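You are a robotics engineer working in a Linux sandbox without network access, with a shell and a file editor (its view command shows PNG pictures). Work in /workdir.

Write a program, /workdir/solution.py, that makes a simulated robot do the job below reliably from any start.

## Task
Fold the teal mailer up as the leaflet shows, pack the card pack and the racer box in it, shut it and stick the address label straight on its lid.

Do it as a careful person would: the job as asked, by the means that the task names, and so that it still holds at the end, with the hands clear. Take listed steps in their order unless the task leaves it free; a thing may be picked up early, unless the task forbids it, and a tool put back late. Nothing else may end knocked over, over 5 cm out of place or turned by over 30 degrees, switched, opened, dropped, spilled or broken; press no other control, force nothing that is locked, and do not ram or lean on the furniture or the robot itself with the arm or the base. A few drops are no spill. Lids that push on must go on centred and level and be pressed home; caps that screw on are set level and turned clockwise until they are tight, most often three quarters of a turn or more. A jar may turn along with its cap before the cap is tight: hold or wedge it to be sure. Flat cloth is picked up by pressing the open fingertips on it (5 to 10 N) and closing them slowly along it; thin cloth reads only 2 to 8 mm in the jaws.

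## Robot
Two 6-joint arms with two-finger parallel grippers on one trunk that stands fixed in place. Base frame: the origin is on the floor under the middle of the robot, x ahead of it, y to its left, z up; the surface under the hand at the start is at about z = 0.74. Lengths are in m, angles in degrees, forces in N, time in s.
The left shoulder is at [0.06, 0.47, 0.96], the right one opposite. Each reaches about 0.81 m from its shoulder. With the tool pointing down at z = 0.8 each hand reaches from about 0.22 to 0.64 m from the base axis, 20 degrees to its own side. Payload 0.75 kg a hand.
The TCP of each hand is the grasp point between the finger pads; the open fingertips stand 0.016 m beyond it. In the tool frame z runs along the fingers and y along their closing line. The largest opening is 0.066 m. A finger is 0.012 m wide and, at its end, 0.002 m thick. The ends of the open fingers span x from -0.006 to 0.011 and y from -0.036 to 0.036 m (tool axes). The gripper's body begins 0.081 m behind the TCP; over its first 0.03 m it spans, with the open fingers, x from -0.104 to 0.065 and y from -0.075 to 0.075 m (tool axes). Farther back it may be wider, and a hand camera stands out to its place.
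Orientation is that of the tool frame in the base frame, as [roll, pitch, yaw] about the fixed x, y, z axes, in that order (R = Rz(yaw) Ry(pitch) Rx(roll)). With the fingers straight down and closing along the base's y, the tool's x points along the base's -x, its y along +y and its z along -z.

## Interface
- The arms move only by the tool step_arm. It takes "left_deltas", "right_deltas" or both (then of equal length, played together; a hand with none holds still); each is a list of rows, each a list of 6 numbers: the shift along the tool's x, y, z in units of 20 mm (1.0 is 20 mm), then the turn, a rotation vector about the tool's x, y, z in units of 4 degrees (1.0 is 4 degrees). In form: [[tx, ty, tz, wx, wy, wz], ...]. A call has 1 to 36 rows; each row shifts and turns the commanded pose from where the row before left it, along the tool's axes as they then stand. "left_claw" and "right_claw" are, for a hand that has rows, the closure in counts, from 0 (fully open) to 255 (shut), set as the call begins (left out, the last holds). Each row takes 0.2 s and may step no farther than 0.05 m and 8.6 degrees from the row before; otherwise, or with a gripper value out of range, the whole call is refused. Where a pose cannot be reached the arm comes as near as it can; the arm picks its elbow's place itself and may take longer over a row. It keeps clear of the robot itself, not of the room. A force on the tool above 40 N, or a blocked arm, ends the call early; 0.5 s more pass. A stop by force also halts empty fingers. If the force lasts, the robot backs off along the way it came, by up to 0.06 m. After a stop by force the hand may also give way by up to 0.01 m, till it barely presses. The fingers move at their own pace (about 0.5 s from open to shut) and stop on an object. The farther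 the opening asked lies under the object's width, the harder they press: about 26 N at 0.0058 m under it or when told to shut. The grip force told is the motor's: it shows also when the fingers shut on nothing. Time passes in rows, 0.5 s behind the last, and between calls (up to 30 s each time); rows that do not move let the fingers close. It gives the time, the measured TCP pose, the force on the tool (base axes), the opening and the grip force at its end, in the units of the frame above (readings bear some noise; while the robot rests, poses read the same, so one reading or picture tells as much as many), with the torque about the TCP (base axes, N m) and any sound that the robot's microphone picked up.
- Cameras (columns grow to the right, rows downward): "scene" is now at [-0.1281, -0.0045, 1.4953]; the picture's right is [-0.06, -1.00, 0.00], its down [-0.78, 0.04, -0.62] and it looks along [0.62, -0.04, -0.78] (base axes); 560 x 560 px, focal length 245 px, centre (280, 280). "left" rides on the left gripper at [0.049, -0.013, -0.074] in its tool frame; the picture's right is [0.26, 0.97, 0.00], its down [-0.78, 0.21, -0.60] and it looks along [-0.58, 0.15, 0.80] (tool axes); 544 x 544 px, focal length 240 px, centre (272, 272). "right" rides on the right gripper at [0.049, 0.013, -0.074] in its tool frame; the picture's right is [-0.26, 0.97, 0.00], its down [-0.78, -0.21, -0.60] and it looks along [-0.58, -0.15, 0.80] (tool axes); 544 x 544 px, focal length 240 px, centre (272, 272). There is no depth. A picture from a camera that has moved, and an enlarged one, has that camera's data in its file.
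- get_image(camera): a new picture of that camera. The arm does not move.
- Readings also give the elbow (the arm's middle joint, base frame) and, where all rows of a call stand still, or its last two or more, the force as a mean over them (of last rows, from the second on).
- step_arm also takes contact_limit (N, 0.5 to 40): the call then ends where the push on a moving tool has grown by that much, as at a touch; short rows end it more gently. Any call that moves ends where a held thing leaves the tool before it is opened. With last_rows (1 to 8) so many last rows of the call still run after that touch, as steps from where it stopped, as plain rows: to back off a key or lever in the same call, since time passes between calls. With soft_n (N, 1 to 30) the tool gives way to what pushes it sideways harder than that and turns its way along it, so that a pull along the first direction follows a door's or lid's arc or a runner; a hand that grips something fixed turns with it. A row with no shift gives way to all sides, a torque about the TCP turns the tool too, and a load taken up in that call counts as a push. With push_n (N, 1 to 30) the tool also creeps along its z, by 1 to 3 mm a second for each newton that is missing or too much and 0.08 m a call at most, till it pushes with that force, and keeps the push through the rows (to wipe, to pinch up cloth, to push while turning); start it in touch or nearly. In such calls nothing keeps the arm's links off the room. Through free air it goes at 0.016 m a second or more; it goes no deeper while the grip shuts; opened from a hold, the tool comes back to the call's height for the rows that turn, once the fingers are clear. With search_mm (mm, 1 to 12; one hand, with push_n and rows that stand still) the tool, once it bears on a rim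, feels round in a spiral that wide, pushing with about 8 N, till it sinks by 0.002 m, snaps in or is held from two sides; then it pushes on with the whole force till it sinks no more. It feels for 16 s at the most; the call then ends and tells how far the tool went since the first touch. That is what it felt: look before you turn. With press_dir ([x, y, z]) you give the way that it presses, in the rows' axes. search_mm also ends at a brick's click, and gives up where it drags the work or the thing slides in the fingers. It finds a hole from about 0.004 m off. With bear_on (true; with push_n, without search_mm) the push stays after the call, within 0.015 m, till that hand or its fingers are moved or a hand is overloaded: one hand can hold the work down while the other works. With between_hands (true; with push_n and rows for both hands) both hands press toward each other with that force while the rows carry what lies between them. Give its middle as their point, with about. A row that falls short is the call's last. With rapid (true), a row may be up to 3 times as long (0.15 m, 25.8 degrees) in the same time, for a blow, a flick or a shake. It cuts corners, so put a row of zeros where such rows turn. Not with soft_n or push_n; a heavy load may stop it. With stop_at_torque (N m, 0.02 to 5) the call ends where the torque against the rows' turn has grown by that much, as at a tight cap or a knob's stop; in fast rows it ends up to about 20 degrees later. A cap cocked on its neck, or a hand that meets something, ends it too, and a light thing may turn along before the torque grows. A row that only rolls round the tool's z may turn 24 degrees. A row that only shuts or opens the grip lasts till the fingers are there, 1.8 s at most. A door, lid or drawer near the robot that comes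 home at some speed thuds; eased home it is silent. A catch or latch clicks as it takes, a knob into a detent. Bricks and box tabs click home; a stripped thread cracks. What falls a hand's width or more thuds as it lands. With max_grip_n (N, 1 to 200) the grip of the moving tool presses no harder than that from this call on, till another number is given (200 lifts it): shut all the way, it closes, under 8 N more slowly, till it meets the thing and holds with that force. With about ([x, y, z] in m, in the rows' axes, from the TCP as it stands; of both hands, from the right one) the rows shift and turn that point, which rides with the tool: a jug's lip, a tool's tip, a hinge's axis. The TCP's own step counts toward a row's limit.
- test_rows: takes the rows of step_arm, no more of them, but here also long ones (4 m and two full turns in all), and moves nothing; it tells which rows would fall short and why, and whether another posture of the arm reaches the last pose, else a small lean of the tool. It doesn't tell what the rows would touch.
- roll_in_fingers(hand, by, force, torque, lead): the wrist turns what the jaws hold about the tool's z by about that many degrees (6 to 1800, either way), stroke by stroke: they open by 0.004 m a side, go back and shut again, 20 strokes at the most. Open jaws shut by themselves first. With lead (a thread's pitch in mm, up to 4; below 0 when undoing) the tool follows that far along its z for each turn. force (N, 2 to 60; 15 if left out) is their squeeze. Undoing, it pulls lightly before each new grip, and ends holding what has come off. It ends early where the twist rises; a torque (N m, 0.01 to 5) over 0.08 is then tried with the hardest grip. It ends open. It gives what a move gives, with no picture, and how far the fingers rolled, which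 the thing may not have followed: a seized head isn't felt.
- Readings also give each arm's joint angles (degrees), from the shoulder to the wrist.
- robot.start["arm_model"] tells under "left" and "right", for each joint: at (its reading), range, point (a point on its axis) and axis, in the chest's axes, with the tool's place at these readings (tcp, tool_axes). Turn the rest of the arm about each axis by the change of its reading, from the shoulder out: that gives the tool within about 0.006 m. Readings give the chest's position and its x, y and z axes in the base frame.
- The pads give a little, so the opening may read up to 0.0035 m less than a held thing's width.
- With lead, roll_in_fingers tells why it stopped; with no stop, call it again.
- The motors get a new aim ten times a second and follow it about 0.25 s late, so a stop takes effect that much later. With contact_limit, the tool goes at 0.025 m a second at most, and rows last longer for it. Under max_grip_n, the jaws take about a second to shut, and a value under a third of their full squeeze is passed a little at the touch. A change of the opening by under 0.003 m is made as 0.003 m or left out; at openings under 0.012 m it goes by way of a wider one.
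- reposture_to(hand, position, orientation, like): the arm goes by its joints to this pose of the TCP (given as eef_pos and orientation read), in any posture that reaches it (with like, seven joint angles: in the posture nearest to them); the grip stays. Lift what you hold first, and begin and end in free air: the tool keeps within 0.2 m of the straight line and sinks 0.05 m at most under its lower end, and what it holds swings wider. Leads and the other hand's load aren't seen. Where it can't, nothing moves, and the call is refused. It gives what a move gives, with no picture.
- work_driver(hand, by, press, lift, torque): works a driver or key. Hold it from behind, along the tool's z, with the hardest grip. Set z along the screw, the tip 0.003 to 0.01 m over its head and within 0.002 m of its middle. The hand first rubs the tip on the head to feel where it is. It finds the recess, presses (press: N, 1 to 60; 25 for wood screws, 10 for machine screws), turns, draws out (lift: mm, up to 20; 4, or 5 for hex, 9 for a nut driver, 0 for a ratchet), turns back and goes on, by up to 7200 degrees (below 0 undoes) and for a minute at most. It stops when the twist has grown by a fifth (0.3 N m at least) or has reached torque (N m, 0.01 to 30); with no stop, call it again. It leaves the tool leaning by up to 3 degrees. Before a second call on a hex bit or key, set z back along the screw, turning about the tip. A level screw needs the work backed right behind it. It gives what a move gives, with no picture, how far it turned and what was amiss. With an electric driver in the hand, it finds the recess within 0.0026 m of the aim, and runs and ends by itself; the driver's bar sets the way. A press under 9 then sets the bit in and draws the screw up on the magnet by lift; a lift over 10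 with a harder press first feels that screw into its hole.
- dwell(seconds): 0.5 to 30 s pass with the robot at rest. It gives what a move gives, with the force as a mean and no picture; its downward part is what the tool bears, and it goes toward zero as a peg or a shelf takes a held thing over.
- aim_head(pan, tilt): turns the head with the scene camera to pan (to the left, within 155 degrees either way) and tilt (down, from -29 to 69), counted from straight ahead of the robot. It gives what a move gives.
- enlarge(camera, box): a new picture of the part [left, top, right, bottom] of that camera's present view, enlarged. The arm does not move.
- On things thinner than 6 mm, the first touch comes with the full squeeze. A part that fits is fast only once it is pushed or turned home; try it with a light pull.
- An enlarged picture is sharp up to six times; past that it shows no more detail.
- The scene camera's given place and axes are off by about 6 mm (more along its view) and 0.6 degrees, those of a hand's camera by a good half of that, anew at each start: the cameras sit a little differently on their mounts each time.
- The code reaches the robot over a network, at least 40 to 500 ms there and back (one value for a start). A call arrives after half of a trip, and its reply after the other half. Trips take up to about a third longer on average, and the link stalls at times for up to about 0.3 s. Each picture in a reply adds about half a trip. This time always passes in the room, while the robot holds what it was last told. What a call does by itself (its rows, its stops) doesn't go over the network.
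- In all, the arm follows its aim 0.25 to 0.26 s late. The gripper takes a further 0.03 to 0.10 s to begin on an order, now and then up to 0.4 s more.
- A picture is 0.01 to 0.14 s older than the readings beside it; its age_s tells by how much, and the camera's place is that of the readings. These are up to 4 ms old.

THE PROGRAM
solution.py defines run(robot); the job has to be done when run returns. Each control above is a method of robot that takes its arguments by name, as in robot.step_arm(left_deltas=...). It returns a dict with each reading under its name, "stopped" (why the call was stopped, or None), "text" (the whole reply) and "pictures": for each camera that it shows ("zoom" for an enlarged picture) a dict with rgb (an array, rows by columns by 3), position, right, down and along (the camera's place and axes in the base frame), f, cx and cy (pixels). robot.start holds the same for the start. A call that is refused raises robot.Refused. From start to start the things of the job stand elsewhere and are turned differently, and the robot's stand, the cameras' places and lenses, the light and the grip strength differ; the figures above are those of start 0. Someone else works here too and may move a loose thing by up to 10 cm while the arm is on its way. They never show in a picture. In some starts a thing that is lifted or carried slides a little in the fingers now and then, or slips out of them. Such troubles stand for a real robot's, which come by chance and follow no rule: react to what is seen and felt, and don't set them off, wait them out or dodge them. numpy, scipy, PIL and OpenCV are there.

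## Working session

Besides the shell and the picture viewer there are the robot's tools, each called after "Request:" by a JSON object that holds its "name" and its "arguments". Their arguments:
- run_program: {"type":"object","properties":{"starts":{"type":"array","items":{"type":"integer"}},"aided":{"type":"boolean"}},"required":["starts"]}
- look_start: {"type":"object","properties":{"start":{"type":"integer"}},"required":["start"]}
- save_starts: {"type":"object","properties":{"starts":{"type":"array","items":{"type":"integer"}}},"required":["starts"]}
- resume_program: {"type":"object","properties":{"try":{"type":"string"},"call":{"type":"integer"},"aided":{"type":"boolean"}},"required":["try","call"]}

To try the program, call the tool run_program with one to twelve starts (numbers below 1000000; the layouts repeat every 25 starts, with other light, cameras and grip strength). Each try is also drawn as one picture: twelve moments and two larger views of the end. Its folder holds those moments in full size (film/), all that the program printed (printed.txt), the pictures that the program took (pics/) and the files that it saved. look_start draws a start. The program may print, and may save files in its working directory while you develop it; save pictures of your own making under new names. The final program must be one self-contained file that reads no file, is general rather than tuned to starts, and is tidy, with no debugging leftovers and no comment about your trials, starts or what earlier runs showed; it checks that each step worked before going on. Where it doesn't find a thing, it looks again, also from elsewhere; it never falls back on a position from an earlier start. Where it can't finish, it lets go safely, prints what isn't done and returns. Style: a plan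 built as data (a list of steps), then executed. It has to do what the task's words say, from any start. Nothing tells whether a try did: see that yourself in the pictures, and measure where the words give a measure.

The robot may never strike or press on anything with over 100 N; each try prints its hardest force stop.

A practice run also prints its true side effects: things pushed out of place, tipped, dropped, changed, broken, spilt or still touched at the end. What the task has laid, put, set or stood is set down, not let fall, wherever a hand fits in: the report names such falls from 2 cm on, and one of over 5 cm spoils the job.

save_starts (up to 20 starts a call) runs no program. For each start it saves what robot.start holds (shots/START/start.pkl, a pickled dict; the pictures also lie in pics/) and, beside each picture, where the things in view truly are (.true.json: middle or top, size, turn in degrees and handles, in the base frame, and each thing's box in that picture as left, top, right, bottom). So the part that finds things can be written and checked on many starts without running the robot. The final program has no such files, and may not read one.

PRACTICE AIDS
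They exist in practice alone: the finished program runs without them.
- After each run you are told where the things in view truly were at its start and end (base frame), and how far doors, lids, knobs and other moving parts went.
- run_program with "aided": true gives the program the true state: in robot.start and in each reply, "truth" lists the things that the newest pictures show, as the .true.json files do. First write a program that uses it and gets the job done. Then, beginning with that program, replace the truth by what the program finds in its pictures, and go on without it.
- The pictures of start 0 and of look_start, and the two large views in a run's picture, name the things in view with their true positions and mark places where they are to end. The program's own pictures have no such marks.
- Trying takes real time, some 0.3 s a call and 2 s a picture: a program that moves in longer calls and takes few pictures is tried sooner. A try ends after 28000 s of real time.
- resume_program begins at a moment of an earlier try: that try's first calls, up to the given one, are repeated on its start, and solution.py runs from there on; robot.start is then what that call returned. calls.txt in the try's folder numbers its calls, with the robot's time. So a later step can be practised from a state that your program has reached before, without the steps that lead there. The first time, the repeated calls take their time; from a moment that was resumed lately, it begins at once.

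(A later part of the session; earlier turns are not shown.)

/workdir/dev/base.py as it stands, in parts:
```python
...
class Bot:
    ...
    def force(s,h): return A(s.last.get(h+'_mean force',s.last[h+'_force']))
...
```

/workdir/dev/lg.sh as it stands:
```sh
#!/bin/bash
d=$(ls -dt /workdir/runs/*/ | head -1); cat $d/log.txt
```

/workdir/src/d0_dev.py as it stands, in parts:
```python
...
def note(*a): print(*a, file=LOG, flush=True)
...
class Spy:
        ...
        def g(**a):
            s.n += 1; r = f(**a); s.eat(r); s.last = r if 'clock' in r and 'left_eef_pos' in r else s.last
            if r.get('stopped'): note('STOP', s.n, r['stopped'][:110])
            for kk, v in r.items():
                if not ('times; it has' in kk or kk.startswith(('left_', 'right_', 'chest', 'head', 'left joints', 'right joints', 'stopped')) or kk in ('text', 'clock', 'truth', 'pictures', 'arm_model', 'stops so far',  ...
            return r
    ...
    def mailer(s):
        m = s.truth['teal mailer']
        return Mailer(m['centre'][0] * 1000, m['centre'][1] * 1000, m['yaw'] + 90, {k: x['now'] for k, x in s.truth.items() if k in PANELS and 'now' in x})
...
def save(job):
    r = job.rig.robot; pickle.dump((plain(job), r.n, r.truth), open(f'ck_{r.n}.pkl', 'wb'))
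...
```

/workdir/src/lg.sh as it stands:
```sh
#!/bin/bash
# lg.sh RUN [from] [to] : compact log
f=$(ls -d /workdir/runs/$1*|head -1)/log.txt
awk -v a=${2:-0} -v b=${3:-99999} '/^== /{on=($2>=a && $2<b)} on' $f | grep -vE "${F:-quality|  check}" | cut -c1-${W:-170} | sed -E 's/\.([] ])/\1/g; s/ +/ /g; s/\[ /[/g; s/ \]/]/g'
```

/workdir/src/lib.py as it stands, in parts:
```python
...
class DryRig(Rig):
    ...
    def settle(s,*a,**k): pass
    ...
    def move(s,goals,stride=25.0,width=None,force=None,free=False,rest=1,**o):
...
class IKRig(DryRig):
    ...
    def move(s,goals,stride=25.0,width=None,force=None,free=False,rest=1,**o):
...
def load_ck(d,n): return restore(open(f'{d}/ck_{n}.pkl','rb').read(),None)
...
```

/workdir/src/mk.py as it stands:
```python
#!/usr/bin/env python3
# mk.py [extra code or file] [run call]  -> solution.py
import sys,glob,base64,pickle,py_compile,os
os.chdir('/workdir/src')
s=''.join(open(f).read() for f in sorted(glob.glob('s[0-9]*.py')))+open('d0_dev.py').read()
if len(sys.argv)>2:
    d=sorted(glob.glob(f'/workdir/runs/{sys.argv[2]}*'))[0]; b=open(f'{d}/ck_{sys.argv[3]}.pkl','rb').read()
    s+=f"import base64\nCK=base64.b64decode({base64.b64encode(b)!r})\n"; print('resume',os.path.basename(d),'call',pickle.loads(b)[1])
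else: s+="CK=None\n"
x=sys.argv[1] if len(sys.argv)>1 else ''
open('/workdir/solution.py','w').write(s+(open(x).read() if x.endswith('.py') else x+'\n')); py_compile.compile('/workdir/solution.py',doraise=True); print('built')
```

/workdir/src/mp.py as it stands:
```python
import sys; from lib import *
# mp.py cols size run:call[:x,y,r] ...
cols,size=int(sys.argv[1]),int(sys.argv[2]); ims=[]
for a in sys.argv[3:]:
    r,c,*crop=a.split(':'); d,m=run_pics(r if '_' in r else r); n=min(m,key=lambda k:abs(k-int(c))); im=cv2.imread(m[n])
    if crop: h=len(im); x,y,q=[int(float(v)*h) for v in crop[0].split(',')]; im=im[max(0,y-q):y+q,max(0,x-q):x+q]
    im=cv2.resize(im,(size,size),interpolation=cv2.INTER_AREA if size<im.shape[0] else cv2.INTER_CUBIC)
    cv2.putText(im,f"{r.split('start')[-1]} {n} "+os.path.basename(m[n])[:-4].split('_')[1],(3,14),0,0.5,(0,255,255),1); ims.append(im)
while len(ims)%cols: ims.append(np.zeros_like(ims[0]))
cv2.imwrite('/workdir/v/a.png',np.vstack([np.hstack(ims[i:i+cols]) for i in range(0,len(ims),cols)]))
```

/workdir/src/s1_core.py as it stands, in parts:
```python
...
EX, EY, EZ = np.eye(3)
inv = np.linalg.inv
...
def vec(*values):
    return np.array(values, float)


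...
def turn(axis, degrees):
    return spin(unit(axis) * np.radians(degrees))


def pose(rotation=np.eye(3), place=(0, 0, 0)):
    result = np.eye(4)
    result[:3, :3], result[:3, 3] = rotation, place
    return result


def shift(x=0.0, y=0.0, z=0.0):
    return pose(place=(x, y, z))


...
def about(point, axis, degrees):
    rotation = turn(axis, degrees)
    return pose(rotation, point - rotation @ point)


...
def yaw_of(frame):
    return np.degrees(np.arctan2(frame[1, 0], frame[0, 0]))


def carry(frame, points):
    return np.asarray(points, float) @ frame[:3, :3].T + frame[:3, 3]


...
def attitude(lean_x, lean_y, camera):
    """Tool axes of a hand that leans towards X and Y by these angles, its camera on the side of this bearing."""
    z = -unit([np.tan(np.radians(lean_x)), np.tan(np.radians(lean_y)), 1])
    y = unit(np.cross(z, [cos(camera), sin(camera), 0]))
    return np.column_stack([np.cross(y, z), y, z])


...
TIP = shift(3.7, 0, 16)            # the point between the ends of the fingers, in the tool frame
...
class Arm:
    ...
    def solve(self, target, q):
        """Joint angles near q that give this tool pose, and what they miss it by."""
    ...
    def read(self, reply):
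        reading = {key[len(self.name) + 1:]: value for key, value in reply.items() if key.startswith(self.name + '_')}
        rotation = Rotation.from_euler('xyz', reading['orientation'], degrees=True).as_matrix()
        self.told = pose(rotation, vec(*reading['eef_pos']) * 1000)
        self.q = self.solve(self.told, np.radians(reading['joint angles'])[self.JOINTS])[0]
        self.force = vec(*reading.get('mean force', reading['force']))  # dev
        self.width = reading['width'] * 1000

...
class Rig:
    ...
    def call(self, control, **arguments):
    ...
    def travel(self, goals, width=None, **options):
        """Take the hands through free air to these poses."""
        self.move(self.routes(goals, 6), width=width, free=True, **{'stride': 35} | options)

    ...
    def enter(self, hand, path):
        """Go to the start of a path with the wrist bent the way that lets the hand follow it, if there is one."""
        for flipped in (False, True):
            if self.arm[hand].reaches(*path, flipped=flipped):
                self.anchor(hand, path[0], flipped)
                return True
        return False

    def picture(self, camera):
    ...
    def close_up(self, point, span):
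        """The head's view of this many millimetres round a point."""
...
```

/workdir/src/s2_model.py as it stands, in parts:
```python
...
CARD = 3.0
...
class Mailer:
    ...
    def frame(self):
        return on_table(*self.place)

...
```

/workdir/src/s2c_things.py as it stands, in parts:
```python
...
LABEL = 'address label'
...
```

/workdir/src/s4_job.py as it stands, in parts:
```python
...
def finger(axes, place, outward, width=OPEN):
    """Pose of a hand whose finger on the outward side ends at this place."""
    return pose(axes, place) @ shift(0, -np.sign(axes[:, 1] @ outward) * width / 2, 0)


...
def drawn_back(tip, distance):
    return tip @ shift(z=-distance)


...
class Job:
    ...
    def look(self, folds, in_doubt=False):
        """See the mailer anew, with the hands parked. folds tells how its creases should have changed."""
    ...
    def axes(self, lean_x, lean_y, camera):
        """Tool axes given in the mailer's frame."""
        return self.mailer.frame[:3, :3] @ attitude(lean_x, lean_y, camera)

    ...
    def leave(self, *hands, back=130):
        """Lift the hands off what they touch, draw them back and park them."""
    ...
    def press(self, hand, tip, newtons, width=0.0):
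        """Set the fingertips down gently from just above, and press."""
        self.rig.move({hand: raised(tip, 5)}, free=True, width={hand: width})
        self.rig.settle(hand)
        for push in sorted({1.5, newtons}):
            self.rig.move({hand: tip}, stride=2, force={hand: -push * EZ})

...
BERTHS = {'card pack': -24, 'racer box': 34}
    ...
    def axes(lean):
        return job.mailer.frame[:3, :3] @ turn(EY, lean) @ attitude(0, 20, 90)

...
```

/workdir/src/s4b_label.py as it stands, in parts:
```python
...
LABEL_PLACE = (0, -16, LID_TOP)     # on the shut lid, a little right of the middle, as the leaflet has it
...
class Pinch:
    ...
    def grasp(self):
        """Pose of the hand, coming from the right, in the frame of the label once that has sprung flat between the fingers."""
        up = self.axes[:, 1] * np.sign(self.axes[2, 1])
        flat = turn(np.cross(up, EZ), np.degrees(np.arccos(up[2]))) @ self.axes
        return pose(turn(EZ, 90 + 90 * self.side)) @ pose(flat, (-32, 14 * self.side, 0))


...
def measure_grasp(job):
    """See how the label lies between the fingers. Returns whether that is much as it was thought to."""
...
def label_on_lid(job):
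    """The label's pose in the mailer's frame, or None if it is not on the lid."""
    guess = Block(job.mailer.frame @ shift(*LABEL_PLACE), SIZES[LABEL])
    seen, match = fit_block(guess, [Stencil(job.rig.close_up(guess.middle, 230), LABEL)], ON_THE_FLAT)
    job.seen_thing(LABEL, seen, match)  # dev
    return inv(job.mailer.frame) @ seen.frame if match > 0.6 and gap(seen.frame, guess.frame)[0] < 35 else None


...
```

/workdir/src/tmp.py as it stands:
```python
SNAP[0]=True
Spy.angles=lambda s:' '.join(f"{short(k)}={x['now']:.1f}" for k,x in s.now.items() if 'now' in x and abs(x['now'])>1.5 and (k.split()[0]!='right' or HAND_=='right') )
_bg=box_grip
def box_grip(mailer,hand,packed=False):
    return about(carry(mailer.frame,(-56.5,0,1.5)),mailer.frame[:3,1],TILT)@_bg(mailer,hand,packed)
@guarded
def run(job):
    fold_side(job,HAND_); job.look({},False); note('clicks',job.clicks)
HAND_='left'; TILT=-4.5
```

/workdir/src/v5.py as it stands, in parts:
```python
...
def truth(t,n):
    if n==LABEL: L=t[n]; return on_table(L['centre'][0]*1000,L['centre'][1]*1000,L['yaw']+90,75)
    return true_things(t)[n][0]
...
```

```bash
cd /workdir/src; echo 92; F="quality|  check" ./lg.sh 106_start92 278 349; echo 95;  F="quality|  check" ./lg.sh 106_start95 287 358; echo 97;  F="quality|  check" ./lg.sh 106_start97 395 474; echo 96; F="quality" ./lg.sh 106_start96 520 547; echo 95; F="quality" ./lg.sh 106_start95 677 744
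```

```text
92
== 278 t591 r636 roll the left side wall over the ears till its tabs click #0.0
 glance 285 [388 1 0] [-5 -5 -1] fw=89 bw=82 lfe=82/85 lbe=84 rfe=-21 rbe=-26
 glance 289 [388 1 0] [-5 -5 -1] fw=89 bw=90 lfe=82/85 lbe=84 rfe=-21 rbe=-26
 jump 292 teal mailer [1 5 17] 0 tilt 8
 jump 294 teal mailer [-1 -2 -16] -1 tilt 1
 glance 300 [390 -1 -0] [-4 -6 -0] fw=89/87 bw=90 lfe=82/90 lbe=84/90 low=88 lwt=70/75 liw=20/12 rfe=-21 rbe=-26
look 319 [391 3 -0] [-4 -6 -1] l=-4/0 low=89 lwt=90/79 liw=90/100 rfe=-23/-21 rbe=-28
== 319 t682 r753 roll the left side wall over the ears till its tabs click #1.0
 glance 327 [393 3 -0] [-4 -6 -0] bw=90/87 l=-4/0 low=89? lwt=90/79 liw=90/100 rfe=-23/-21 rbe=-28
 glance 330 [393 3 -0] [-4 -6 -0] bw=90/87 l=-4/0 low=88 lwt=70/79 liw=20/100 rfe=-23/-21 rbe=-28?
NOTE 333 heard : click, click
look 349 [391 2 -1] [-5 -5 -1] low=89 lwt=90/80 liw=90/99 rfe=-23 rbe=-28
95
== 287 t546 r613 roll the left side wall over the ears till its tabs click #0.0
 glance 296 [385 -2 1] [1 -0 -0] fw=90/86 bw=80 lfe=79 lbe=84 liw=4? rfe=-20 rbe=-25
 glance 300 [385 -2 1] [1 -0 -0] fw=90/86 bw=90 lfe=79 lbe=84 liw=4? rfe=-20 rbe=-25
 jump 303 teal mailer [1 2 16] 0 tilt 7
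 jump 305 teal mailer [0 0 -15] -1 tilt 1
 glance 311 [386 -5 1] [1 -2 1] fw=90/86 bw=90/87 lfe=79/90 lbe=84/90 low=88 lwt=70/76 liw=20/12 rfe=-20 rbe=-25
look 330 [385 -3 1] [1 -0 -0] l=-5/0 low=89 lwt=90/78 liw=90/101 rfe=-22 rbe=-27
== 330 t631 r728 roll the left side wall over the ears till its tabs click #1.0
 glance 336 [386 -3 1] [1 -1 0] bw=90/87 l=-5/0 low=89? lwt=90/78 liw=90/101 rfe=-22 rbe=-27
 glance 339 [386 -3 1] [1 -1 0] bw=90/87 l=-5/0 low=88 lwt=70/78 liw=20/101 rfe=-22 rbe=-27?
NOTE 344 heard : click, click
look 358 [385 -4 1] [1 -1 0] low=88 lwt=90/80 liw=90/99 rfe=-22 rbe=-26
97
== 395 t716 r787 roll the left side wall over the ears till its tabs click #0.0
 glance 404 [386 -52 -1] [1 1 0] fw=90 bw=83 lfe=80/83 lbe=84 liw=5? rfe=-21 rbe=-27
 glance 408 [386 -52 -1] [1 1 0] fw=90 bw=89 lfe=80/83 lbe=84 liw=5? rfe=-21 rbe=-27
 glance 419 [388 -53 -1] [1 1 -0] fw=90/87 bw=89 lfe=80/83 lbe=84 low=88/1 lwt=70/1 liw=20/0 rfe=-21 rbe=-27
look 438 [387 -53 -1] [0 1 -0] fw=87 bw=90 lfe=81 lbe=84 liw=5/0 rfe=-21 rbe=-27
== 438 t797 r947 roll the left side wall over the ears till its tabs click #1.0
 glance 445 [387 -54 -1] [1 1 -0] fw=87 bw=90 lfe=81 lbe=84 liw=5? rfe=-21 rbe=-27
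 jump 447 teal mailer [0 5 17] 0 tilt 8
 jump 449 teal mailer [-1 -3 -17] -1 tilt 0
 glance 455 [388 -54 -2] [2 1 0] fw=87 bw=90 lfe=81/90 lbe=84/90 low=88 lwt=70/74 liw=20/12 rfe=-21 rbe=-27
NOTE 463 heard : click, click
look 474 [386 -54 -1] [0 0 -0] low=89 lwt=90/81 liw=90/98 rfe=-22 rbe=-28 riw=5/1
96
== 520 t1066 r1382 pack the card pack #0.0
 thing 523 card [398 305 749] 17 err [-2.2 2.1 0] -0.3
NOTE 524 every row is in reach : 
 thing 529 card [397 303 749] 18 err [-3 0.4 0] 0.2 0.8
 jump 532 card pack [1 0 30] 0 tilt 0
 jump 533 card pack [-14 -113 1] -17 tilt 0
 jump 534 card pack [-3 -226 48] 0 tilt 0
 check 0.2 0.0 104 103
 thing 536 card [384 -36 826] 1 err [0.4 0.6 -2.4] 0.4 0.72 [2.12 0 -0.95] [2.32 3.49]
SETBACK the left hand cannot reach [395 -35 840]
 jump 539 card pack [0 0 -83] 0 tilt 0
look 543 [396 -9 -0] [-7 3 -0] low=88 lwt=90/82 liw=90/97 row=89 rwt=90/82 riw=90/97
 thing 546 card [400 -30 743] -2 err [2.1 3.3 0] -2.2
== 546 t1111 r1451 pack the racer box #0.0
 thing 549 racer [272 272 749] -80 err [-1.5 1 0] -0.3
NOTE 550 every row is in reach : 
 thing 554 racer [272 271 749] 100 err [-1.9 0.7 0] 0.4 0.75
 jump 557 racer box [-1 1 32] 0 tilt 0
 jump 558 racer box [115 -81 2] -100 tilt 0
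 jump 559 racer box [-4 -169 41] 0 tilt 0
 check 0.1 0.0 114 121
 thing 561 racer [382 22 823] 0 err [-1.8 0.9 -0.6] -0.0 0.79 [-1.5 0 2.29] [2.74 0.98]
 jump 562 racer box [18 4 -1] 0 tilt 1
 jump 563 racer box [-2 -2 -76] 0 tilt 1
look 575 [397 -11 -0] [-7 3 -0] low=89 lwt=90/82 liw=90/97 row=89 rwt=90/82 riw=90/97
 thing 578 racer [412 23 747] 1 err [10.5 0.2 4.5] 1.4
95
== 677 t1313 r1950 take the label off its feeder #0.0
 thing 679 addre [258 -312 815] -34 err [-0.5 -0.6 0] 0.2
NOTE 681 every row is in reach : 
pinch 1 False [44, -8]
 thing 686 addre [258 -312 815] -34 err [-1.1 -0.4 0] 0.3 0.81
 snap 688 [0.258, -0.311, 0.815] -124.0 0 [236 -294 811] [7 6 -4]
 snap 693 [0.26, -0.315, 0.827] -118.0 8 [239 -286 822] [-8 -10 14]
 snap 696 [0.256, -0.304, 0.915] -143.0 60 [236 -287 936] [0 -0 -5]
== 698 t1346 r1998 lay the label on the lid #0.0
 thing 704 addre [390 -14 889] -1 err [-4.4 1.8 4.7] 3.3 0.84 [-1.26 -0.37 -0] [-4.69 -4.2 -2.6]
 thing 709 addre [390 -14 888] 1 err [-4.7 0.8 4] 0.7 0.84 [-0.62 -0.11 -0] [-6.18 -0.83 0.36]
 check 0.3 0.2 90 89
 snap 716 [0.395, 0.003, 0.813] 87.0 3 [425 -12 811] [2 0 2]
 snap 726 [0.375, -0.064, 0.814] 87.0 3 [405 -76 819] [11 16 -18]
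 jump 729 teal mailer [41 -130 0] -4 tilt 0
 jump 730 card pack [26 -130 0] -5 tilt 0
look 731 [433 -114 -5] [1 0 0] l=90/80 tf=89/98 low=90 lwt=90/82 liw=90/97 lw=89 row=88 rw=92
== 731 t1390 r2108 press the lid home #0.0
 check 0.3 0.0 95 95
 lid 25 24.7 [-6 -6 2]
 lid 21 21.9 [-9 -7 -0]
 lid 17 18.3 [1 1 4]
 lid 13 17.4 [-8 -6 6]
 lid 9 16.9 [0 -0 13]
SETBACK the lid does not give
 jump 743 racer box [35 -130 0] -8 tilt 0
look 744 [433 -113 -5] [1 1 0] l=87/81 tf=89/97 low=90 lwt=90/82 liw=90/97 lw=89 row=87 rw=92
```

```bash
cd /workdir/src; python3 mp.py 4 400 $(for s in 92:319 95:330 97:438; do r=${s%:*}; c=${s#*:}; grep -h "glance" ../runs/106_start$r/log.txt | awk -v c=$c -v r=$r '$2<c{a=b;b=$2} END{print "106_start"r":"a":.45,.52,.32 106_start"r":"b":.45,.52,.32 106_start"r":"c-2":.45,.52,.32 106_start"r":"c-1}'; done)
```

```text
(no output)
```

View /workdir/v/a.png

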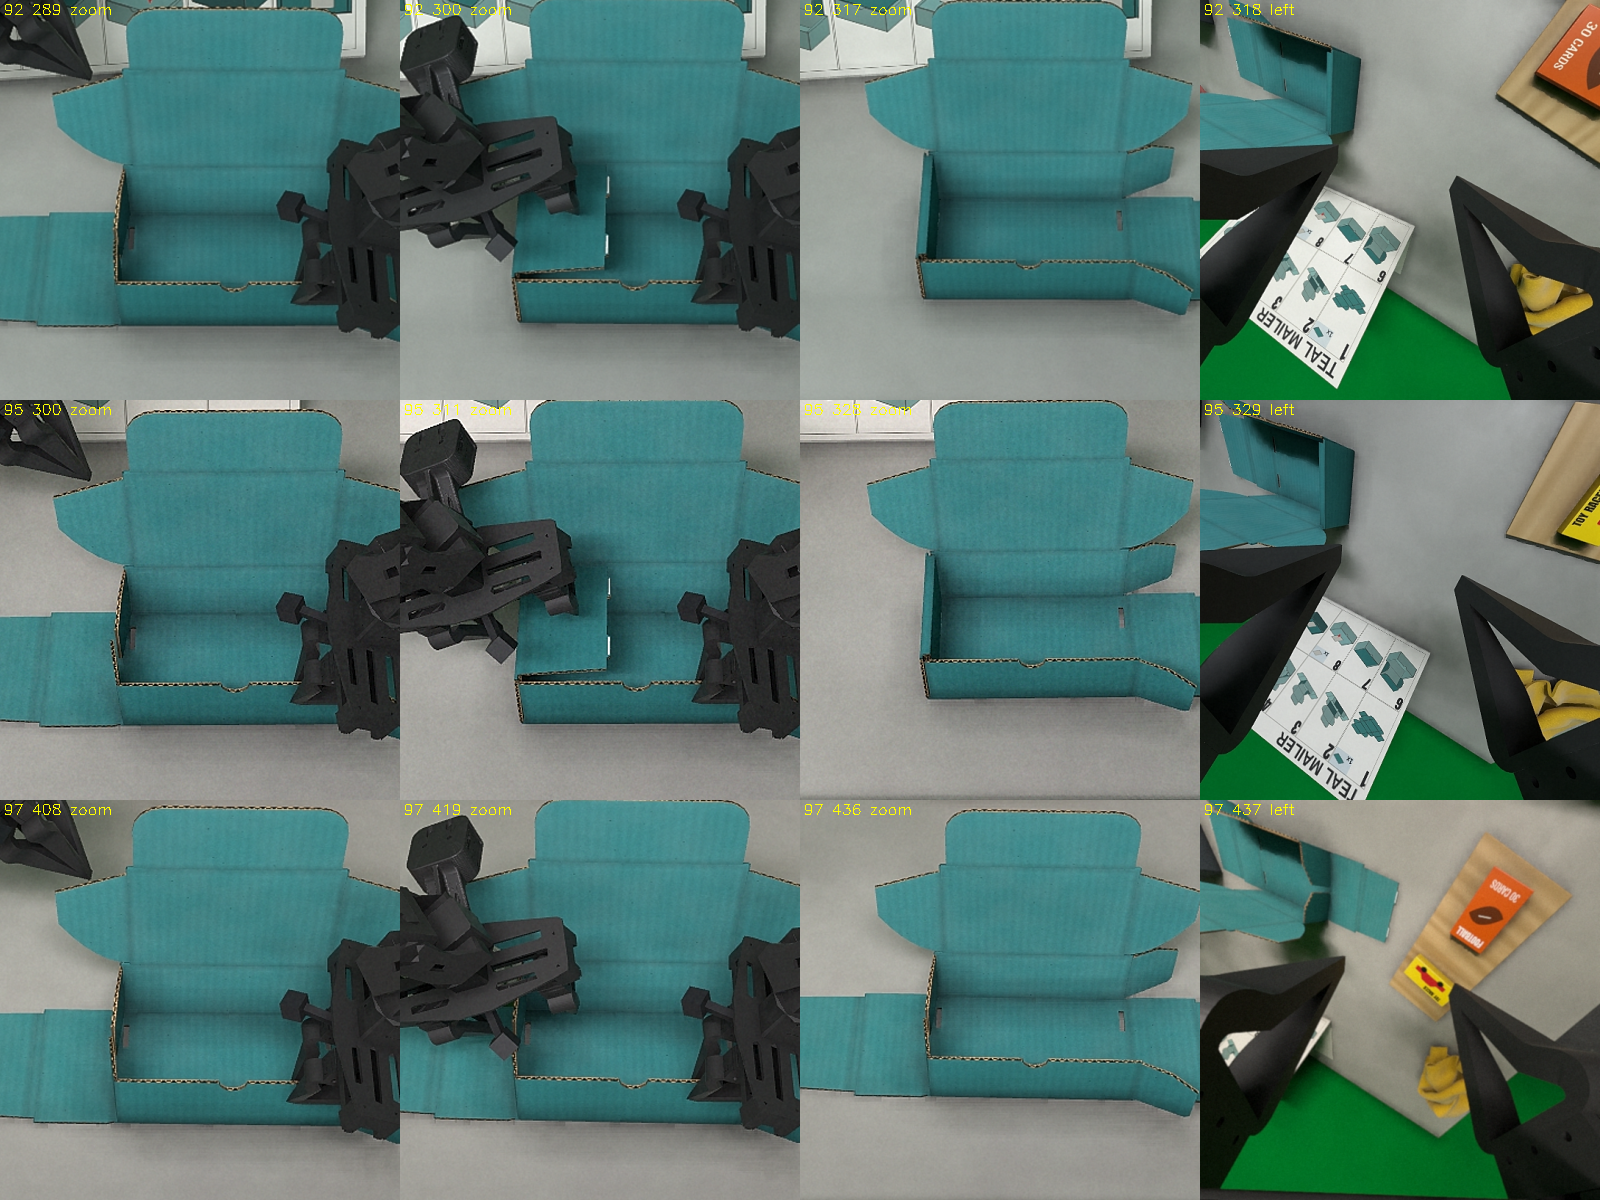

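```bash
cd /workdir/src; sed -n '/^def lay_label/,/^def press_label/p' s4b_label.py; cat lib.py | head -30; OFFLINE=1 python3 - <<'EOF'
from lib import *
job=load_ck('106_start96',520); a=job.rig.arm['left']
print(np.degrees(a.limits).round().T, np.degrees(a.offsets).round(1), job.mailer.place)
for along in (0,-20):
  hold=pose(attitude(-9,0,0),(along,0,7))
  for name,y in BERTHS.items():
    for z in (0,90):
        tip=job.mailer.frame@shift(3,y,CARD+z)@hold
        q=a.solve(inv(a.base)@tip@inv(TIP),a.EASY)[0]-a.offsets; print(along,name,z,np.degrees(q).round(1))
EOF
```

```text
def lay_label(job):
    """Set the label's left edge on the lid, lower the rest, pin it with the other hand and let go.

    The finger that is drawn out twists the label a little, so it is laid that much the other way.
    """
    rig, home = job.rig, job.mailer.frame @ pose(turn(EZ, 2 * job.pinch.side - 1), LABEL_PLACE)

    def tilted(angle, y=0.0, z=0.0):
        return home @ shift(0, y, z) @ about(29.5 * EY, EX, -angle) @ job.grasp

    if not rig.enter('right', [tilted(35, z=120), tilted(20, y=-15, z=70), tilted(35), tilted(30, y=-35, z=-14)]):
        raise Setback('the lid is out of reach')
    for _ in range(4):
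        rig.move({'right': tilted(20, y=-15, z=70)}, free=True)
        rig.settle('right')
        if measure_grasp(job):
            break
    job.check()
    rig.move({'right': tilted(35, z=10)}, free=True)
    rig.settle('right')
    low = tilted(30, y=-3.5, z=-14)
    rig.move({'right': [tilted(35), low]}, stride=3)
    job.snap('right')  # dev
    job.grasp = None
    job.finished.add('label laid')
    thumb = pose(job.axes(0, 27, 90), carry(home, (0, 19, 1)))
    opened = finger(low[:3, :3], low[:3, 3], -EZ, 14)
    try:
        rig.travel({'left': drawn_back(thumb, 70)}, {'left': 50})
        job.press('left', thumb, 7, 50)
    finally:
        rig.move({'right': opened}, width={'right': 14}, rest=3)
        rig.move({'right': [shift(*(up * EZ - out * home[:3, 1])) @ opened for out, up in ((30, 0), (80, 15))]}, stride=4)
    job.snap('right')  # dev
    job.leave('right', 'left', back=60)


def return_label(job):
    """Leave a label that cannot be used on top of its feeder."""
    job.grasp, pinch = None, Pinch(Block(job.label.frame @ shift(40), job.label.size), job.pinch.side)
    if job.rig.enter('right', [pinch.tip(10, 120, 0), pinch.tip(18, 5, 0)]):
        job.rig.move({'right': [pinch.tip(-10, 50, 0), pinch.tip(18, 5, 0)]}, stride=8)
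        job.rig.move({'right': [pinch.tip(18, 5, 20), pinch.tip(50, 5, 20)]}, width={'right': 20}, stride=4)


def label_on_lid(job):
    """The label's pose in the mailer's frame, or None if it is not on the lid."""
    guess = Block(job.mailer.frame @ shift(*LABEL_PLACE), SIZES[LABEL])
    seen, match = fit_block(guess, [Stencil(job.rig.close_up(guess.middle, 230), LABEL)], ON_THE_FLAT)
    job.seen_thing(LABEL, seen, match)  # dev
    return inv(job.mailer.frame) @ seen.frame if match > 0.6 and gap(seen.frame, guess.frame)[0] < 35 else None


def press_label(job):
import os,glob; os.environ['OFFLINE']='1'
for f in sorted(glob.glob('/workdir/src/s[0-9]*.py'))+['/workdir/src/d0_dev.py']: exec(compile(open(f).read(),f,'exec'))
def start(s): return pickle.load(open(f'/workdir/shots/{s}/start.pkl','rb'))
import json
def things(s,cam='scene'): return {x['name']:x for x in json.load(open(f'/workdir/shots/{s}/pics/000_{cam}.true.json'))['things']}
def true_mailer(s):
    t=things(s)['teal mailer']; return Mailer(t['centre'][0]*1000,t['centre'][1]*1000,t['yaw']+90)
from scipy.optimize import nnls
def box(x,y,z): return np.array([[a,b,c] for a in x for b in y for c in z],float)
def mailer_parts(m): return {n:carry(f,[[x,y,z] for x,y in p.corners for z in (0,3)]) for f,(n,p) in zip(m.frames(),PANELS.items())}
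def hand_parts(G,w,h):
    f=np.vstack([box((-a,a),(i,o),(z,)) for z,a,i,o in ((0,5.5,0,2.5),(-57,24,4,25),(-70,28,5,26),(-97,21,7,26))])+[0,w/2,0]; s=-13 if h=='left' else 13
    P={'f+':f,'f-':f*[1,-1,1],'rail':box((-22,22),(-75,75),(-97,-122)),'cube':box((22,62),(s-13,s+13),(-88,-112)),'d405':box((-115,-40),(-22,22),(-113,-160)),
       'motor':box((-40,15),(-20,20),(-122,-155)),'wrist':box((-28,28),(-28,28),(-155,-235))}
    return {k:carry(G,v) for k,v in P.items()}
def cdist(a,b):
    ca,cb=a.mean(0),b.mean(0); lo=norm(ca-cb)-norm(a-ca,axis=1).max()-norm(b-cb,axis=1).max()
    if lo>50: return lo
    Mx=np.zeros((5,len(a)+len(b))); Mx[:3]=np.vstack([a-ca,ca-b]).T/1000; Mx[3,:len(a)]=30; Mx[4,len(a):]=30
    return nnls(Mx,[0,0,0,30,30],maxiter=2000)[1]*1000
PLATFORM=box((-300,178),(-700,700),(770,833))
ARM={h:Arm(h,start(13)) for h in HANDS}
def short(n): return ''.join(x[0] for x in n.split()) if ' ' in n else n
def gaps(m,hands,extra={},thr=12,ik=True):
    Pm=mailer_parts(m); H={h:hand_parts(G,w,h) for h,(G,w) in hands.items()}; out={}
    for h,(G,w) in hands.items():
        if ik:
            a=ARM[h]
            try:
                q=a.joints_for(G); mg=np.degrees(np.minimum(q-a.limits[:,0],a.limits[:,1]-q))Traceback (most recent call last):
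  File "<stdin>", line 2, in <module>
  File "/workdir/src/lib.py", line 154, in load_ck
    def load_ck(d,n): return restore(open(f'{d}/ck_{n}.pkl','rb').read(),None)
                                     ~~~~^^^^^^^^^^^^^^^^^^^^^^^^
FileNotFoundError: [Errno 2] No such file or directory: '106_start96/ck_520.pkl'
```

```bash
cd /workdir/src; sed -n 711,731p ../runs/106_start95/calls.txt | tr '\n' ';'; python3 mp.py 3 520 106_start95:716 106_start95:726 106_start95:729 106_start94:826 106_start94:834 106_start94:837
```

```text
711 1358.0 s step_arm;712 1358.9 s step_arm;713 1359.9 s step_arm;714 1360.9 s step_arm;715 1363.7 s step_arm;716 1363.8 s enlarge;717 1369.4 s step_arm;718 1370.8 s step_arm;719 1371.8 s step_arm;720 1372.8 s step_arm;721 1373.8 s step_arm;722 1375.1 s step_arm;723 1376.1 s step_arm;724 1377.5 s step_arm;725 1382.7 s step_arm;726 1382.8 s enlarge;727 1385.8 s step_arm;728 1390.5 s step_arm;729 1390.6 s enlarge;730 1390.7 s get_image;731 1390.8 s get_image;
```

View /workdir/v/a.png

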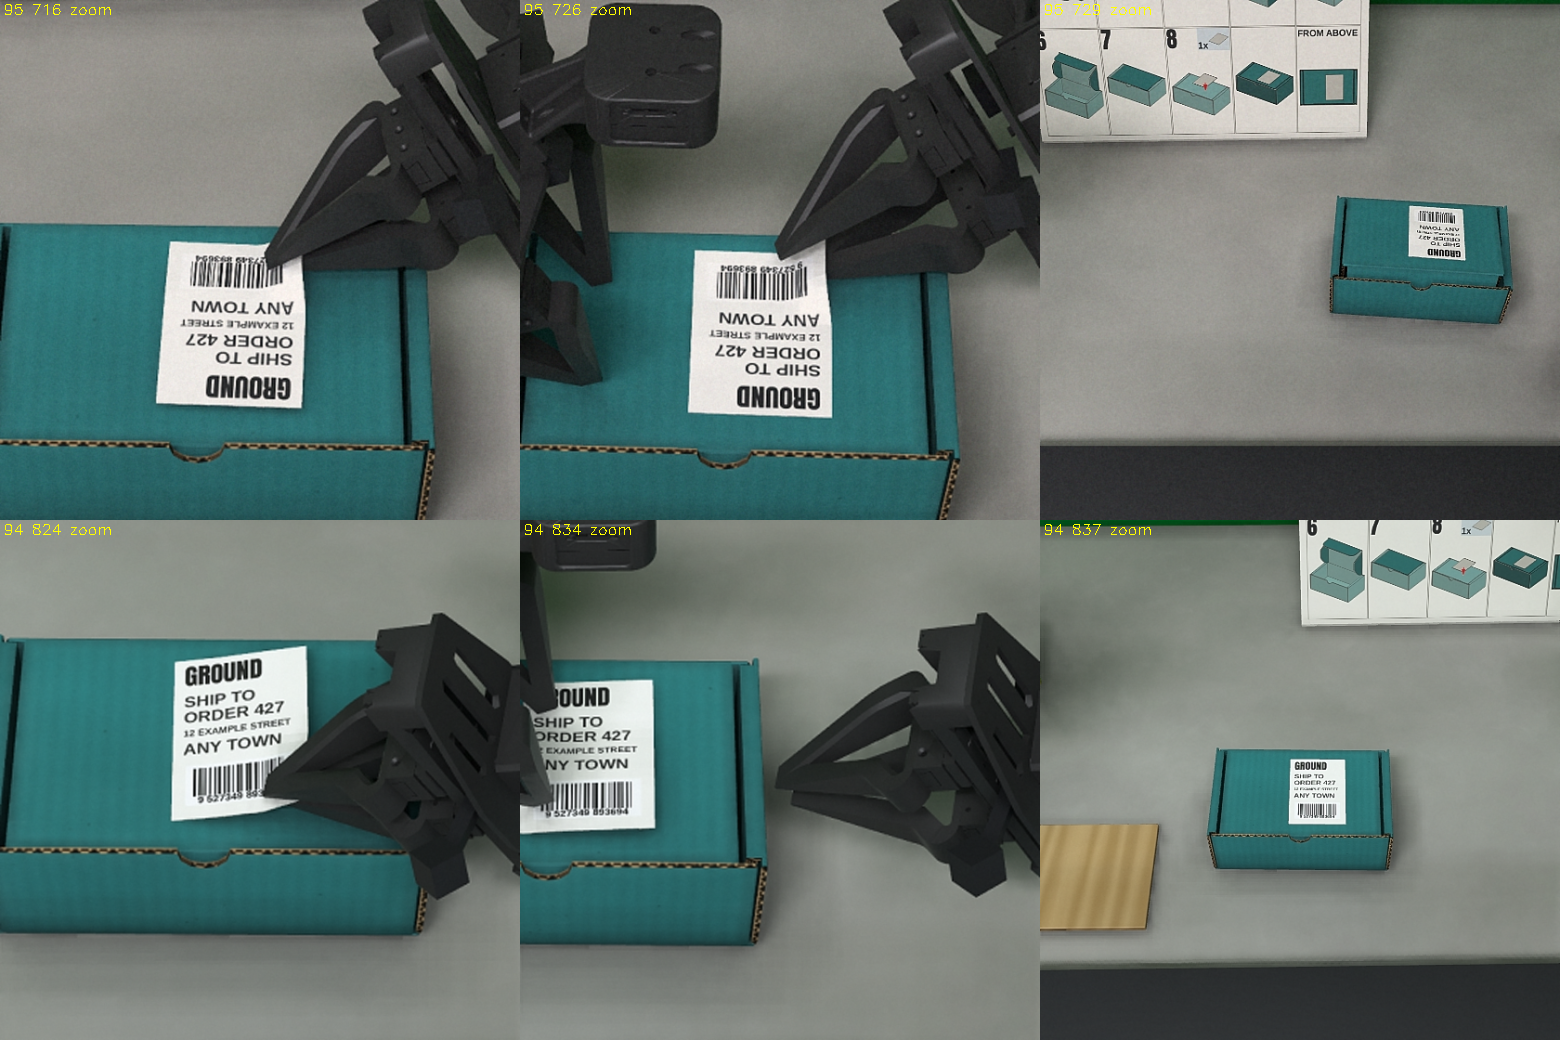

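```bash
cd /workdir/src; sed -n '/^class Pinch/,/^def see_label/p' s4b_label.py | head -50; sed -n '/^def press_label/,$p' s4b_label.py; OFFLINE=1 python3 - <<'EOF'
from lib import *
job=load_ck('/workdir/runs/106_start96',520); a=job.rig.arm['left']
print(np.degrees(a.limits).round().T, np.degrees(a.offsets).round(1), job.mailer.place)
for along in (0,-20):
  hold=pose(attitude(-9,0,0),(along,0,7))
  for name,y in BERTHS.items():
    for z in (0,90):
        tip=job.mailer.frame@shift(3,y,CARD+z)@hold
        q=a.solve(inv(a.base)@tip@inv(TIP),a.EASY)[0]-a.offsets; print(along,name,z,np.degrees(q).round(1))
EOF
cat > y3.py <<'EOF'
def lay(job):
    rig, home = job.rig, job.mailer.frame @ pose(turn(EZ, 2 * job.pinch.side - 1), LABEL_PLACE)
    def tilted(angle, y=0.0, z=0.0):
        return home @ shift(0, y, z) @ about(29.5 * EY, EX, -angle) @ job.grasp
    rig.enter('right', [tilted(35, z=120), tilted(20, y=-15, z=70), tilted(35), tilted(30, y=-35, z=-14)])
    for _ in range(4):
        rig.move({'right': tilted(20, y=-15, z=70)}, free=True); rig.settle('right')
        if measure_grasp(job): break
    rig.move({'right': tilted(35, z=10)}, free=True); rig.settle('right')
    low = tilted(30, y=-3.5, z=-14)
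    rig.move({'right': [tilted(35), low]}, stride=3)
    note('grasp',job.grasp[:3,3].round(1),job.grasp[:3,2].round(2),'low',carry(inv(home),low[:3,3]).round(1),low[:3,2].round(2))
    thumb = pose(job.axes(0, 27, 90), carry(home, (0, 19, 1)))
    rig.travel({'left': drawn_back(thumb, 70)}, {'left': 50})
    job.press('left', thumb, THUMB, 50)
    job.home,job.low=home,low; save(job); note('ck',rig.robot.n)
    return home,low
def tell(job,n):
    rig=job.rig; a=rig.arm['right']; rig.close_up(a.tip[:3,3],200); R=rig.robot; L=R.truth[LABEL]
    note(' ',R.n,n,'label',(vec(*L['centre'])*1000).round(),L['yaw'],'lag',(a.goal-a.tip)[:3,3].round(1),'F',a.force.round(),'left',(rig.arm['left'].goal-rig.arm['left'].tip)[:3,3].round(1))
@guarded
def run(job):
    rig=job.rig; home,low=lay(job) if not hasattr(job,'low') else (job.home,job.low)
    opened = finger(low[:3, :3], low[:3, 3], -EZ, 14); rig.move({'right': opened}, width={'right': 14}, rest=3); tell(job,'open')
    release(job,home,low,opened)
    job.leave('right','left',back=60); job.look({}); g=label_on_lid(job); note('on lid',None if g is None else (g[:3,3].round(1),round(yaw_of(g),1)))
EOF
(cat y3.py; cat <<'EOF'
THUMB=15
def release(job,home,low,opened):
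    for out in (5,10,15,20,25,30,40,50):
        job.rig.move({'right': shift(*(- out * home[:3, 1])) @ opened},stride=4); tell(job,out)
EOF
) > tmp.py; python3 mk.py tmp.py 106_start95 698
```

```text
class Pinch:
    """The way to take the label's free end from its left (1) or its right (-1). The hand slopes down at it."""

    DEPTH, OPENING = 16.0, 45.0

    def __init__(self, label, side):
        self.label, self.side = label, side
        self.axes = turn(EX, 55 * side) @ turn(EY, 15) @ np.column_stack([side * EX, EZ, -side * EY])

    def tip(self, out, level, width):
        """Pose of the hand with its lower finger this far out from the label's middle line, at this level.

        The deeper the finger, the wider it is beside the feeder's bar, and the farther it keeps from that.
        """
        spot = carry(self.label.frame, (-32 + 0.22 * min(level, 0), self.side * out, level))
        return finger(self.label.frame[:3, :3] @ self.axes, spot, -EZ, width)

    def path(self):
        beside = self.tip(38, -self.DEPTH, self.OPENING)
        return [drawn_back(beside, 120), beside, self.tip(21, -self.DEPTH, self.OPENING), self.tip(10, 120, 0)]

    def clearance(self):
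        """How near the fingers come to the robot's base plate."""
        return min((carry(tip, FINGERS)[:, ::2] - STAND).max(1).min() for tip in self.path())

    def grasp(self):
        """Pose of the hand, coming from the right, in the frame of the label once that has sprung flat between the fingers."""
        up = self.axes[:, 1] * np.sign(self.axes[2, 1])
        flat = turn(np.cross(up, EZ), np.degrees(np.arccos(up[2]))) @ self.axes
        return pose(turn(EZ, 90 + 90 * self.side)) @ pose(flat, (-32, 14 * self.side, 0))


def pinches(label):
    return sorted((Pinch(label, side) for side in (-1, 1)), key=lambda pinch: -min(pinch.clearance(), 10))


def see_label(job):
def press_label(job):
    """Dab the whole label down with the fingertips."""
    label = label_on_lid(job)
    if label is None:
        job.finished.discard('lid')
        raise Setback('the label is not seen on the lid')
    frame, hand = job.mailer.frame @ label, job.nearer_hand()
    dabs = [(dabbing(frame, y, hand), width) for width, ys in ((22, (22, 8, -8, -22)), (OPEN, (-22, -8, 8, 22))) for y in ys]
    job.approach(hand, dabs[0][0], 60, dabs[0][1])
    for tip, width in dabs:
        job.press(hand, tip, 4, width)
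        job.rig.move({hand: raised(tip, 6)}, stride=6)
    job.leave(hand, back=60)
    job.finished.add('label pressed')
[[-175. -104.    2. -175. -105. -175.]
 [ 175.   70.  178.  175.  126.  175.]] [ 1.7  0.5  0.3 -2.9 -0.9 -3.5] [393.83 -11.24   0.33]
0 card pack 0 [  57.8   67.    34.2   -4.9   74.6 -116. ]
0 card pack 90 [  57.8   62.2   26.5   -4.6   87.  -117.7]
0 racer box 0 [  54.6   52.8   62.9   -5.6   59.8 -117.1]
0 racer box 90 [  54.6   45.1   59.5   -4.8   70.8 -118.8]
-20 card pack 0 [  59.5   63.    42.3   -5.2   70.7 -113.7]
-20 card pack 90 [  59.4   56.8   37.1   -4.8   82.1 -115.4]
-20 racer box 0 [  56.4   50.5   67.5   -5.9   57.8 -114.8]
-20 racer box 90 [  56.3   42.5   64.4   -5.1   68.8 -116.7]
resume 106_start95 call 698
built
```

Request:
{"name": "resume_program", "arguments": {"try": "106_start95", "call": 698, "aided": true}}

```text
start 95: the program ran to its end; ended at 1397 s after 47 calls; force stops 0; side effects: none; picture: runs/107_start95/film.png
truly, at the start (base frame, m): teal mailer middle [0.28, 0.095, 0.741], turned -105.0 degrees; card pack middle [0.282, 0.557, 0.758], turned -173.0 degrees; teal mailer inside top [0.284, 0.094, 0.743], turned -105.0 degrees; racer box middle [0.292, 0.427, 0.76], turned -180.0 degrees; address label middle [0.258, -0.311, 0.815], turned -124.0 degrees; teal mailer back wall middle [0.366, 0.071, 0.741], turned to -0.0 degrees (shut 90.0, open 0.0); teal mailer right outer wall middle [0.247, -0.027, 0.741], turned to -0.0 degrees (shut 90.0, open 0.0); teal mailer front wall middle [0.194, 0.118, 0.741], turned to 0.0 degrees (shut 90.0, open 0.0); teal mailer right back ear middle [0.334, -0.04, 0.741], turned to 0.0 degrees (shut 90.0, open 0.0); teal mailer right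 wall top middle [0.237, -0.061, 0.741], turned to 0.0 degrees (shut 90.0, open 0.0); teal mailer right front ear middle [0.165, 0.007, 0.741], turned to -0.0 degrees (shut 90.0, open 0.0); teal mailer right inner wall middle [0.228, -0.095, 0.741], turned to 0.0 degrees (shut 90.0, open 0.0); teal mailer left outer wall middle [0.313, 0.216, 0.741], turned to -0.0 degrees (shut 90.0, open 0.0); teal mailer lid middle [0.45, 0.048, 0.741], turned to -0.0 degrees (shut 90.0, open 0.0); teal mailer left back ear middle [0.395, 0.182, 0.741], turned to 0.0 degrees (shut 90.0, open 0.0); teal mailer right lid wing middle [0.422, -0.054, 0.741], turned to 0.0 degrees (shut 90.0, open 0.0)
truly, at the end (base frame, m): teal mailer middle [0.39, 0.018, 0.741], turned -91.0 degrees; address label middle [0.394, 0.003, 0.806], turned 88.0 degrees; label feeder middle [0.292, -0.334, 0.777], turned -123.0 degrees; teal mailer left wall top middle [0.391, 0.108, 0.807], turned to 82.0 degrees (shut 90.0, open 0.0); teal mailer left outer wall middle [0.391, 0.111, 0.774], turned to 89.6 degrees (shut 90.0, open 0.0); teal mailer left front ear middle [0.36, 0.108, 0.773], turned to 89.5 degrees (shut 90.0, open 0.0); teal mailer left lid wing middle [0.392, 0.1, 0.78], turned to 89.1 degrees (shut 90.0, open 0.0); teal mailer left inner wall middle [0.391, 0.104, 0.775], turned to 97.3 degrees (shut 90.0, open 0.0); teal mailer right wall top middle [0.389, -0.073, 0.806], turned to 93.0 degrees (shut 90.0, open 0.0); teal mailer right outer wall middle [0.389, -0.076, 0.774], turned to 89.6 degrees (shut 90.0, open 0.0); teal mailer right front ear middle [0.357, -0.072, 0.773], turned to 89.5 degrees (shut 90.0, open 0.0); teal mailer right lid wing middle [0.39, -0.065, 0.78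], turned to 89.7 degrees (shut 90.0, open 0.0); teal mailer right inner wall middle [0.389, -0.069, 0.774], turned to 86.3 degrees (shut 90.0, open 0.0); order board middle [0.287, 0.487, 0.744], turned -176.0 degrees; teal mailer lid middle [0.39, 0.018, 0.804], turned to 91.2 degrees (shut 90.0, open 0.0); teal mailer front wall middle [0.333, 0.018, 0.774], turned to 89.2 degrees (shut 90.0, open 0.0)
truly, parts that move: teal mailer back wall turns from 90 (shut) to 0 (open) degrees: -0 at the start, -0 to 152.6 on the way, 91.2 at the end; teal mailer right outer wall turns from 90 (shut) to 0 (open) degrees: -0 at the start, -0 to 90.4 on the way, 89.6 at the end; teal mailer front wall turns from 90 (shut) to 0 (open) degrees: 0 at the start, -0.3 to 151.1 on the way, 89.2 at the end; teal mailer right back ear turns from 90 (shut) to 0 (open) degrees: 0 at the start, -46.4 to 150.8 on the way, 89.5 at the end; teal mailer right wall top turns from 90 (shut) to 0 (open) degrees: 0 at the start, -0.2 to 99.5 on the way, 93 at the end; teal mailer right front ear turns from 90 (shut) to 0 (open) degrees: -0 at the start, -39.4 to 148.5 on the way, 89.5 at the end; teal mailer right inner wall turns from 90 (shut) to 0 (open) degrees: 0 at the start, 0 to 108.8 on the way, 86.3 at the end; teal mailer left outer wall turns from 90 (shut) to 0 (open) degrees: -0 at the start, -0 to 90.4 on the way, 89.6 at the end
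```

```bash
cd /workdir/src; cp old/final_a.py ../solution.py; d=$(ls -d ../runs/1[0-9][0-9]_* | tail -1); echo $d; grep -v quality $d/log.txt | cut -c1-150
```

```text
../runs/107_start95
  thing 704 addre [389. -13. 888.] -1 err [-4.6  1.8  5.6] 3.3 0.83 [-1.28 -0.42 -0.01] [-5.06 -4.15 -2.42]
  thing 709 addre [390. -14. 887.] 0 err [-4.3  0.7  4.6] 0.4 0.84 [-0.59 -0.18 -0.  ] [-5.03 -0.36 -0.01]
grasp [ 34.3 -12.   -2.6] [-0.18  0.98  0.01] low [ 34.3 -11.2   4.4] [-0.18  0.86 -0.48]
ck 721
  723 open label [395.   2. 814.] 88.0 lag [0.6 1.6 0. ] F [ 1.  1. -7.] left [ 0.1 -0.1 -0.6]
  725 5 label [395.   2. 812.] 88.0 lag [ 0.8  0.4 -0.4] F [10.  6. -7.] left [ 0.1 -0.2 -0.6]
  727 10 label [395.   2. 810.] 88.0 lag [ 1.   0.7 -0.2] F [10.  6. -7.] left [ 0.1 -0.2 -0.6]
  729 15 label [395.   2. 809.] 88.0 lag [ 1.5  0.1 -0.4] F [ 6.  5. -7.] left [ 0.2 -0.2 -0.7]
  731 20 label [395.   2. 807.] 88.0 lag [1.6 0.8 1.3] F [11.  7. -8.] left [ 0.2 -0.2 -0.7]
  733 25 label [395.   2. 807.] 88.0 lag [0.5 1.  0.6] F [10.  7. -6.] left [ 0.2 -0.2 -0.7]
  735 30 label [395.   2. 807.] 88.0 lag [0.9 1.8 0. ] F [11.  6. -6.] left [ 0.2 -0.2 -0.7]
  737 40 label [395.   2. 807.] 88.0 lag [ 0.7 -0.   0.4] F [10.  6. -7.] left [ 0.2 -0.2 -0.7]
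  739 50 label [395.   2. 807.] 88.0 lag [ 1. -0. -0.] F [10.  6. -8.] left [ 0.2 -0.2 -0.7]
look 744 [390.  16.  -1.] [ 0. -2.  0.] l=91 low=88 lwt=90/82 liw=90/97 lw=89 row=90 rw=92
  thing 745 addre [394.   2. 808.] -2 err [-0.1  1.   1.5] -0.2 0.97
on lid (array([  4.1, -14. ,  67.5]), np.float64(-1.2))
```

```bash
cd /workdir/src; cat > y4.py <<'EOF'
def raw(job,hand,d,n=1,rot=(0,0,0),**k):
    a=job.rig.arm[hand]; R=a.told[:3,:3]
    row=np.r_[R.T@vec(*d)/20/n,R.T@vec(*rot)/4/n].tolist()
    return job.rig.call('step_arm',**{f'{hand}_deltas':[row]*n+[[0]*6]},**k)
def tell(job,n,pic=False):
    rig=job.rig; a=rig.arm['right']; rig.close_up(a.tip[:3,3],130); R=rig.robot; L=R.truth[LABEL]
    note(' ',R.n,n,'label',(vec(*L['centre'])*1000).round(),L['yaw'],'tip',a.tip[:3,3].round(1),'F',a.force.round(),'w',round(a.width,1),'left',rig.arm['left'].tip[:3,3].round(1))
    if pic: rig.picture('right'); rig.picture('left')
@guarded
def run(job):
    rig=job.rig
    for a in rig.arm.values(): a.read(rig.robot.start)
    tell(job,'start',True); probe(job)
EOF
(cat y4.py; cat <<'EOF'
def probe(job):
    for i in range(6):
        raw(job,'right',(0,-8,0),2); tell(job,i,i in (2,5))
EOF
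) > tmp.py; python3 mk.py tmp.py 106_start95 698
```

```text
resume 106_start95 call 698
built
```

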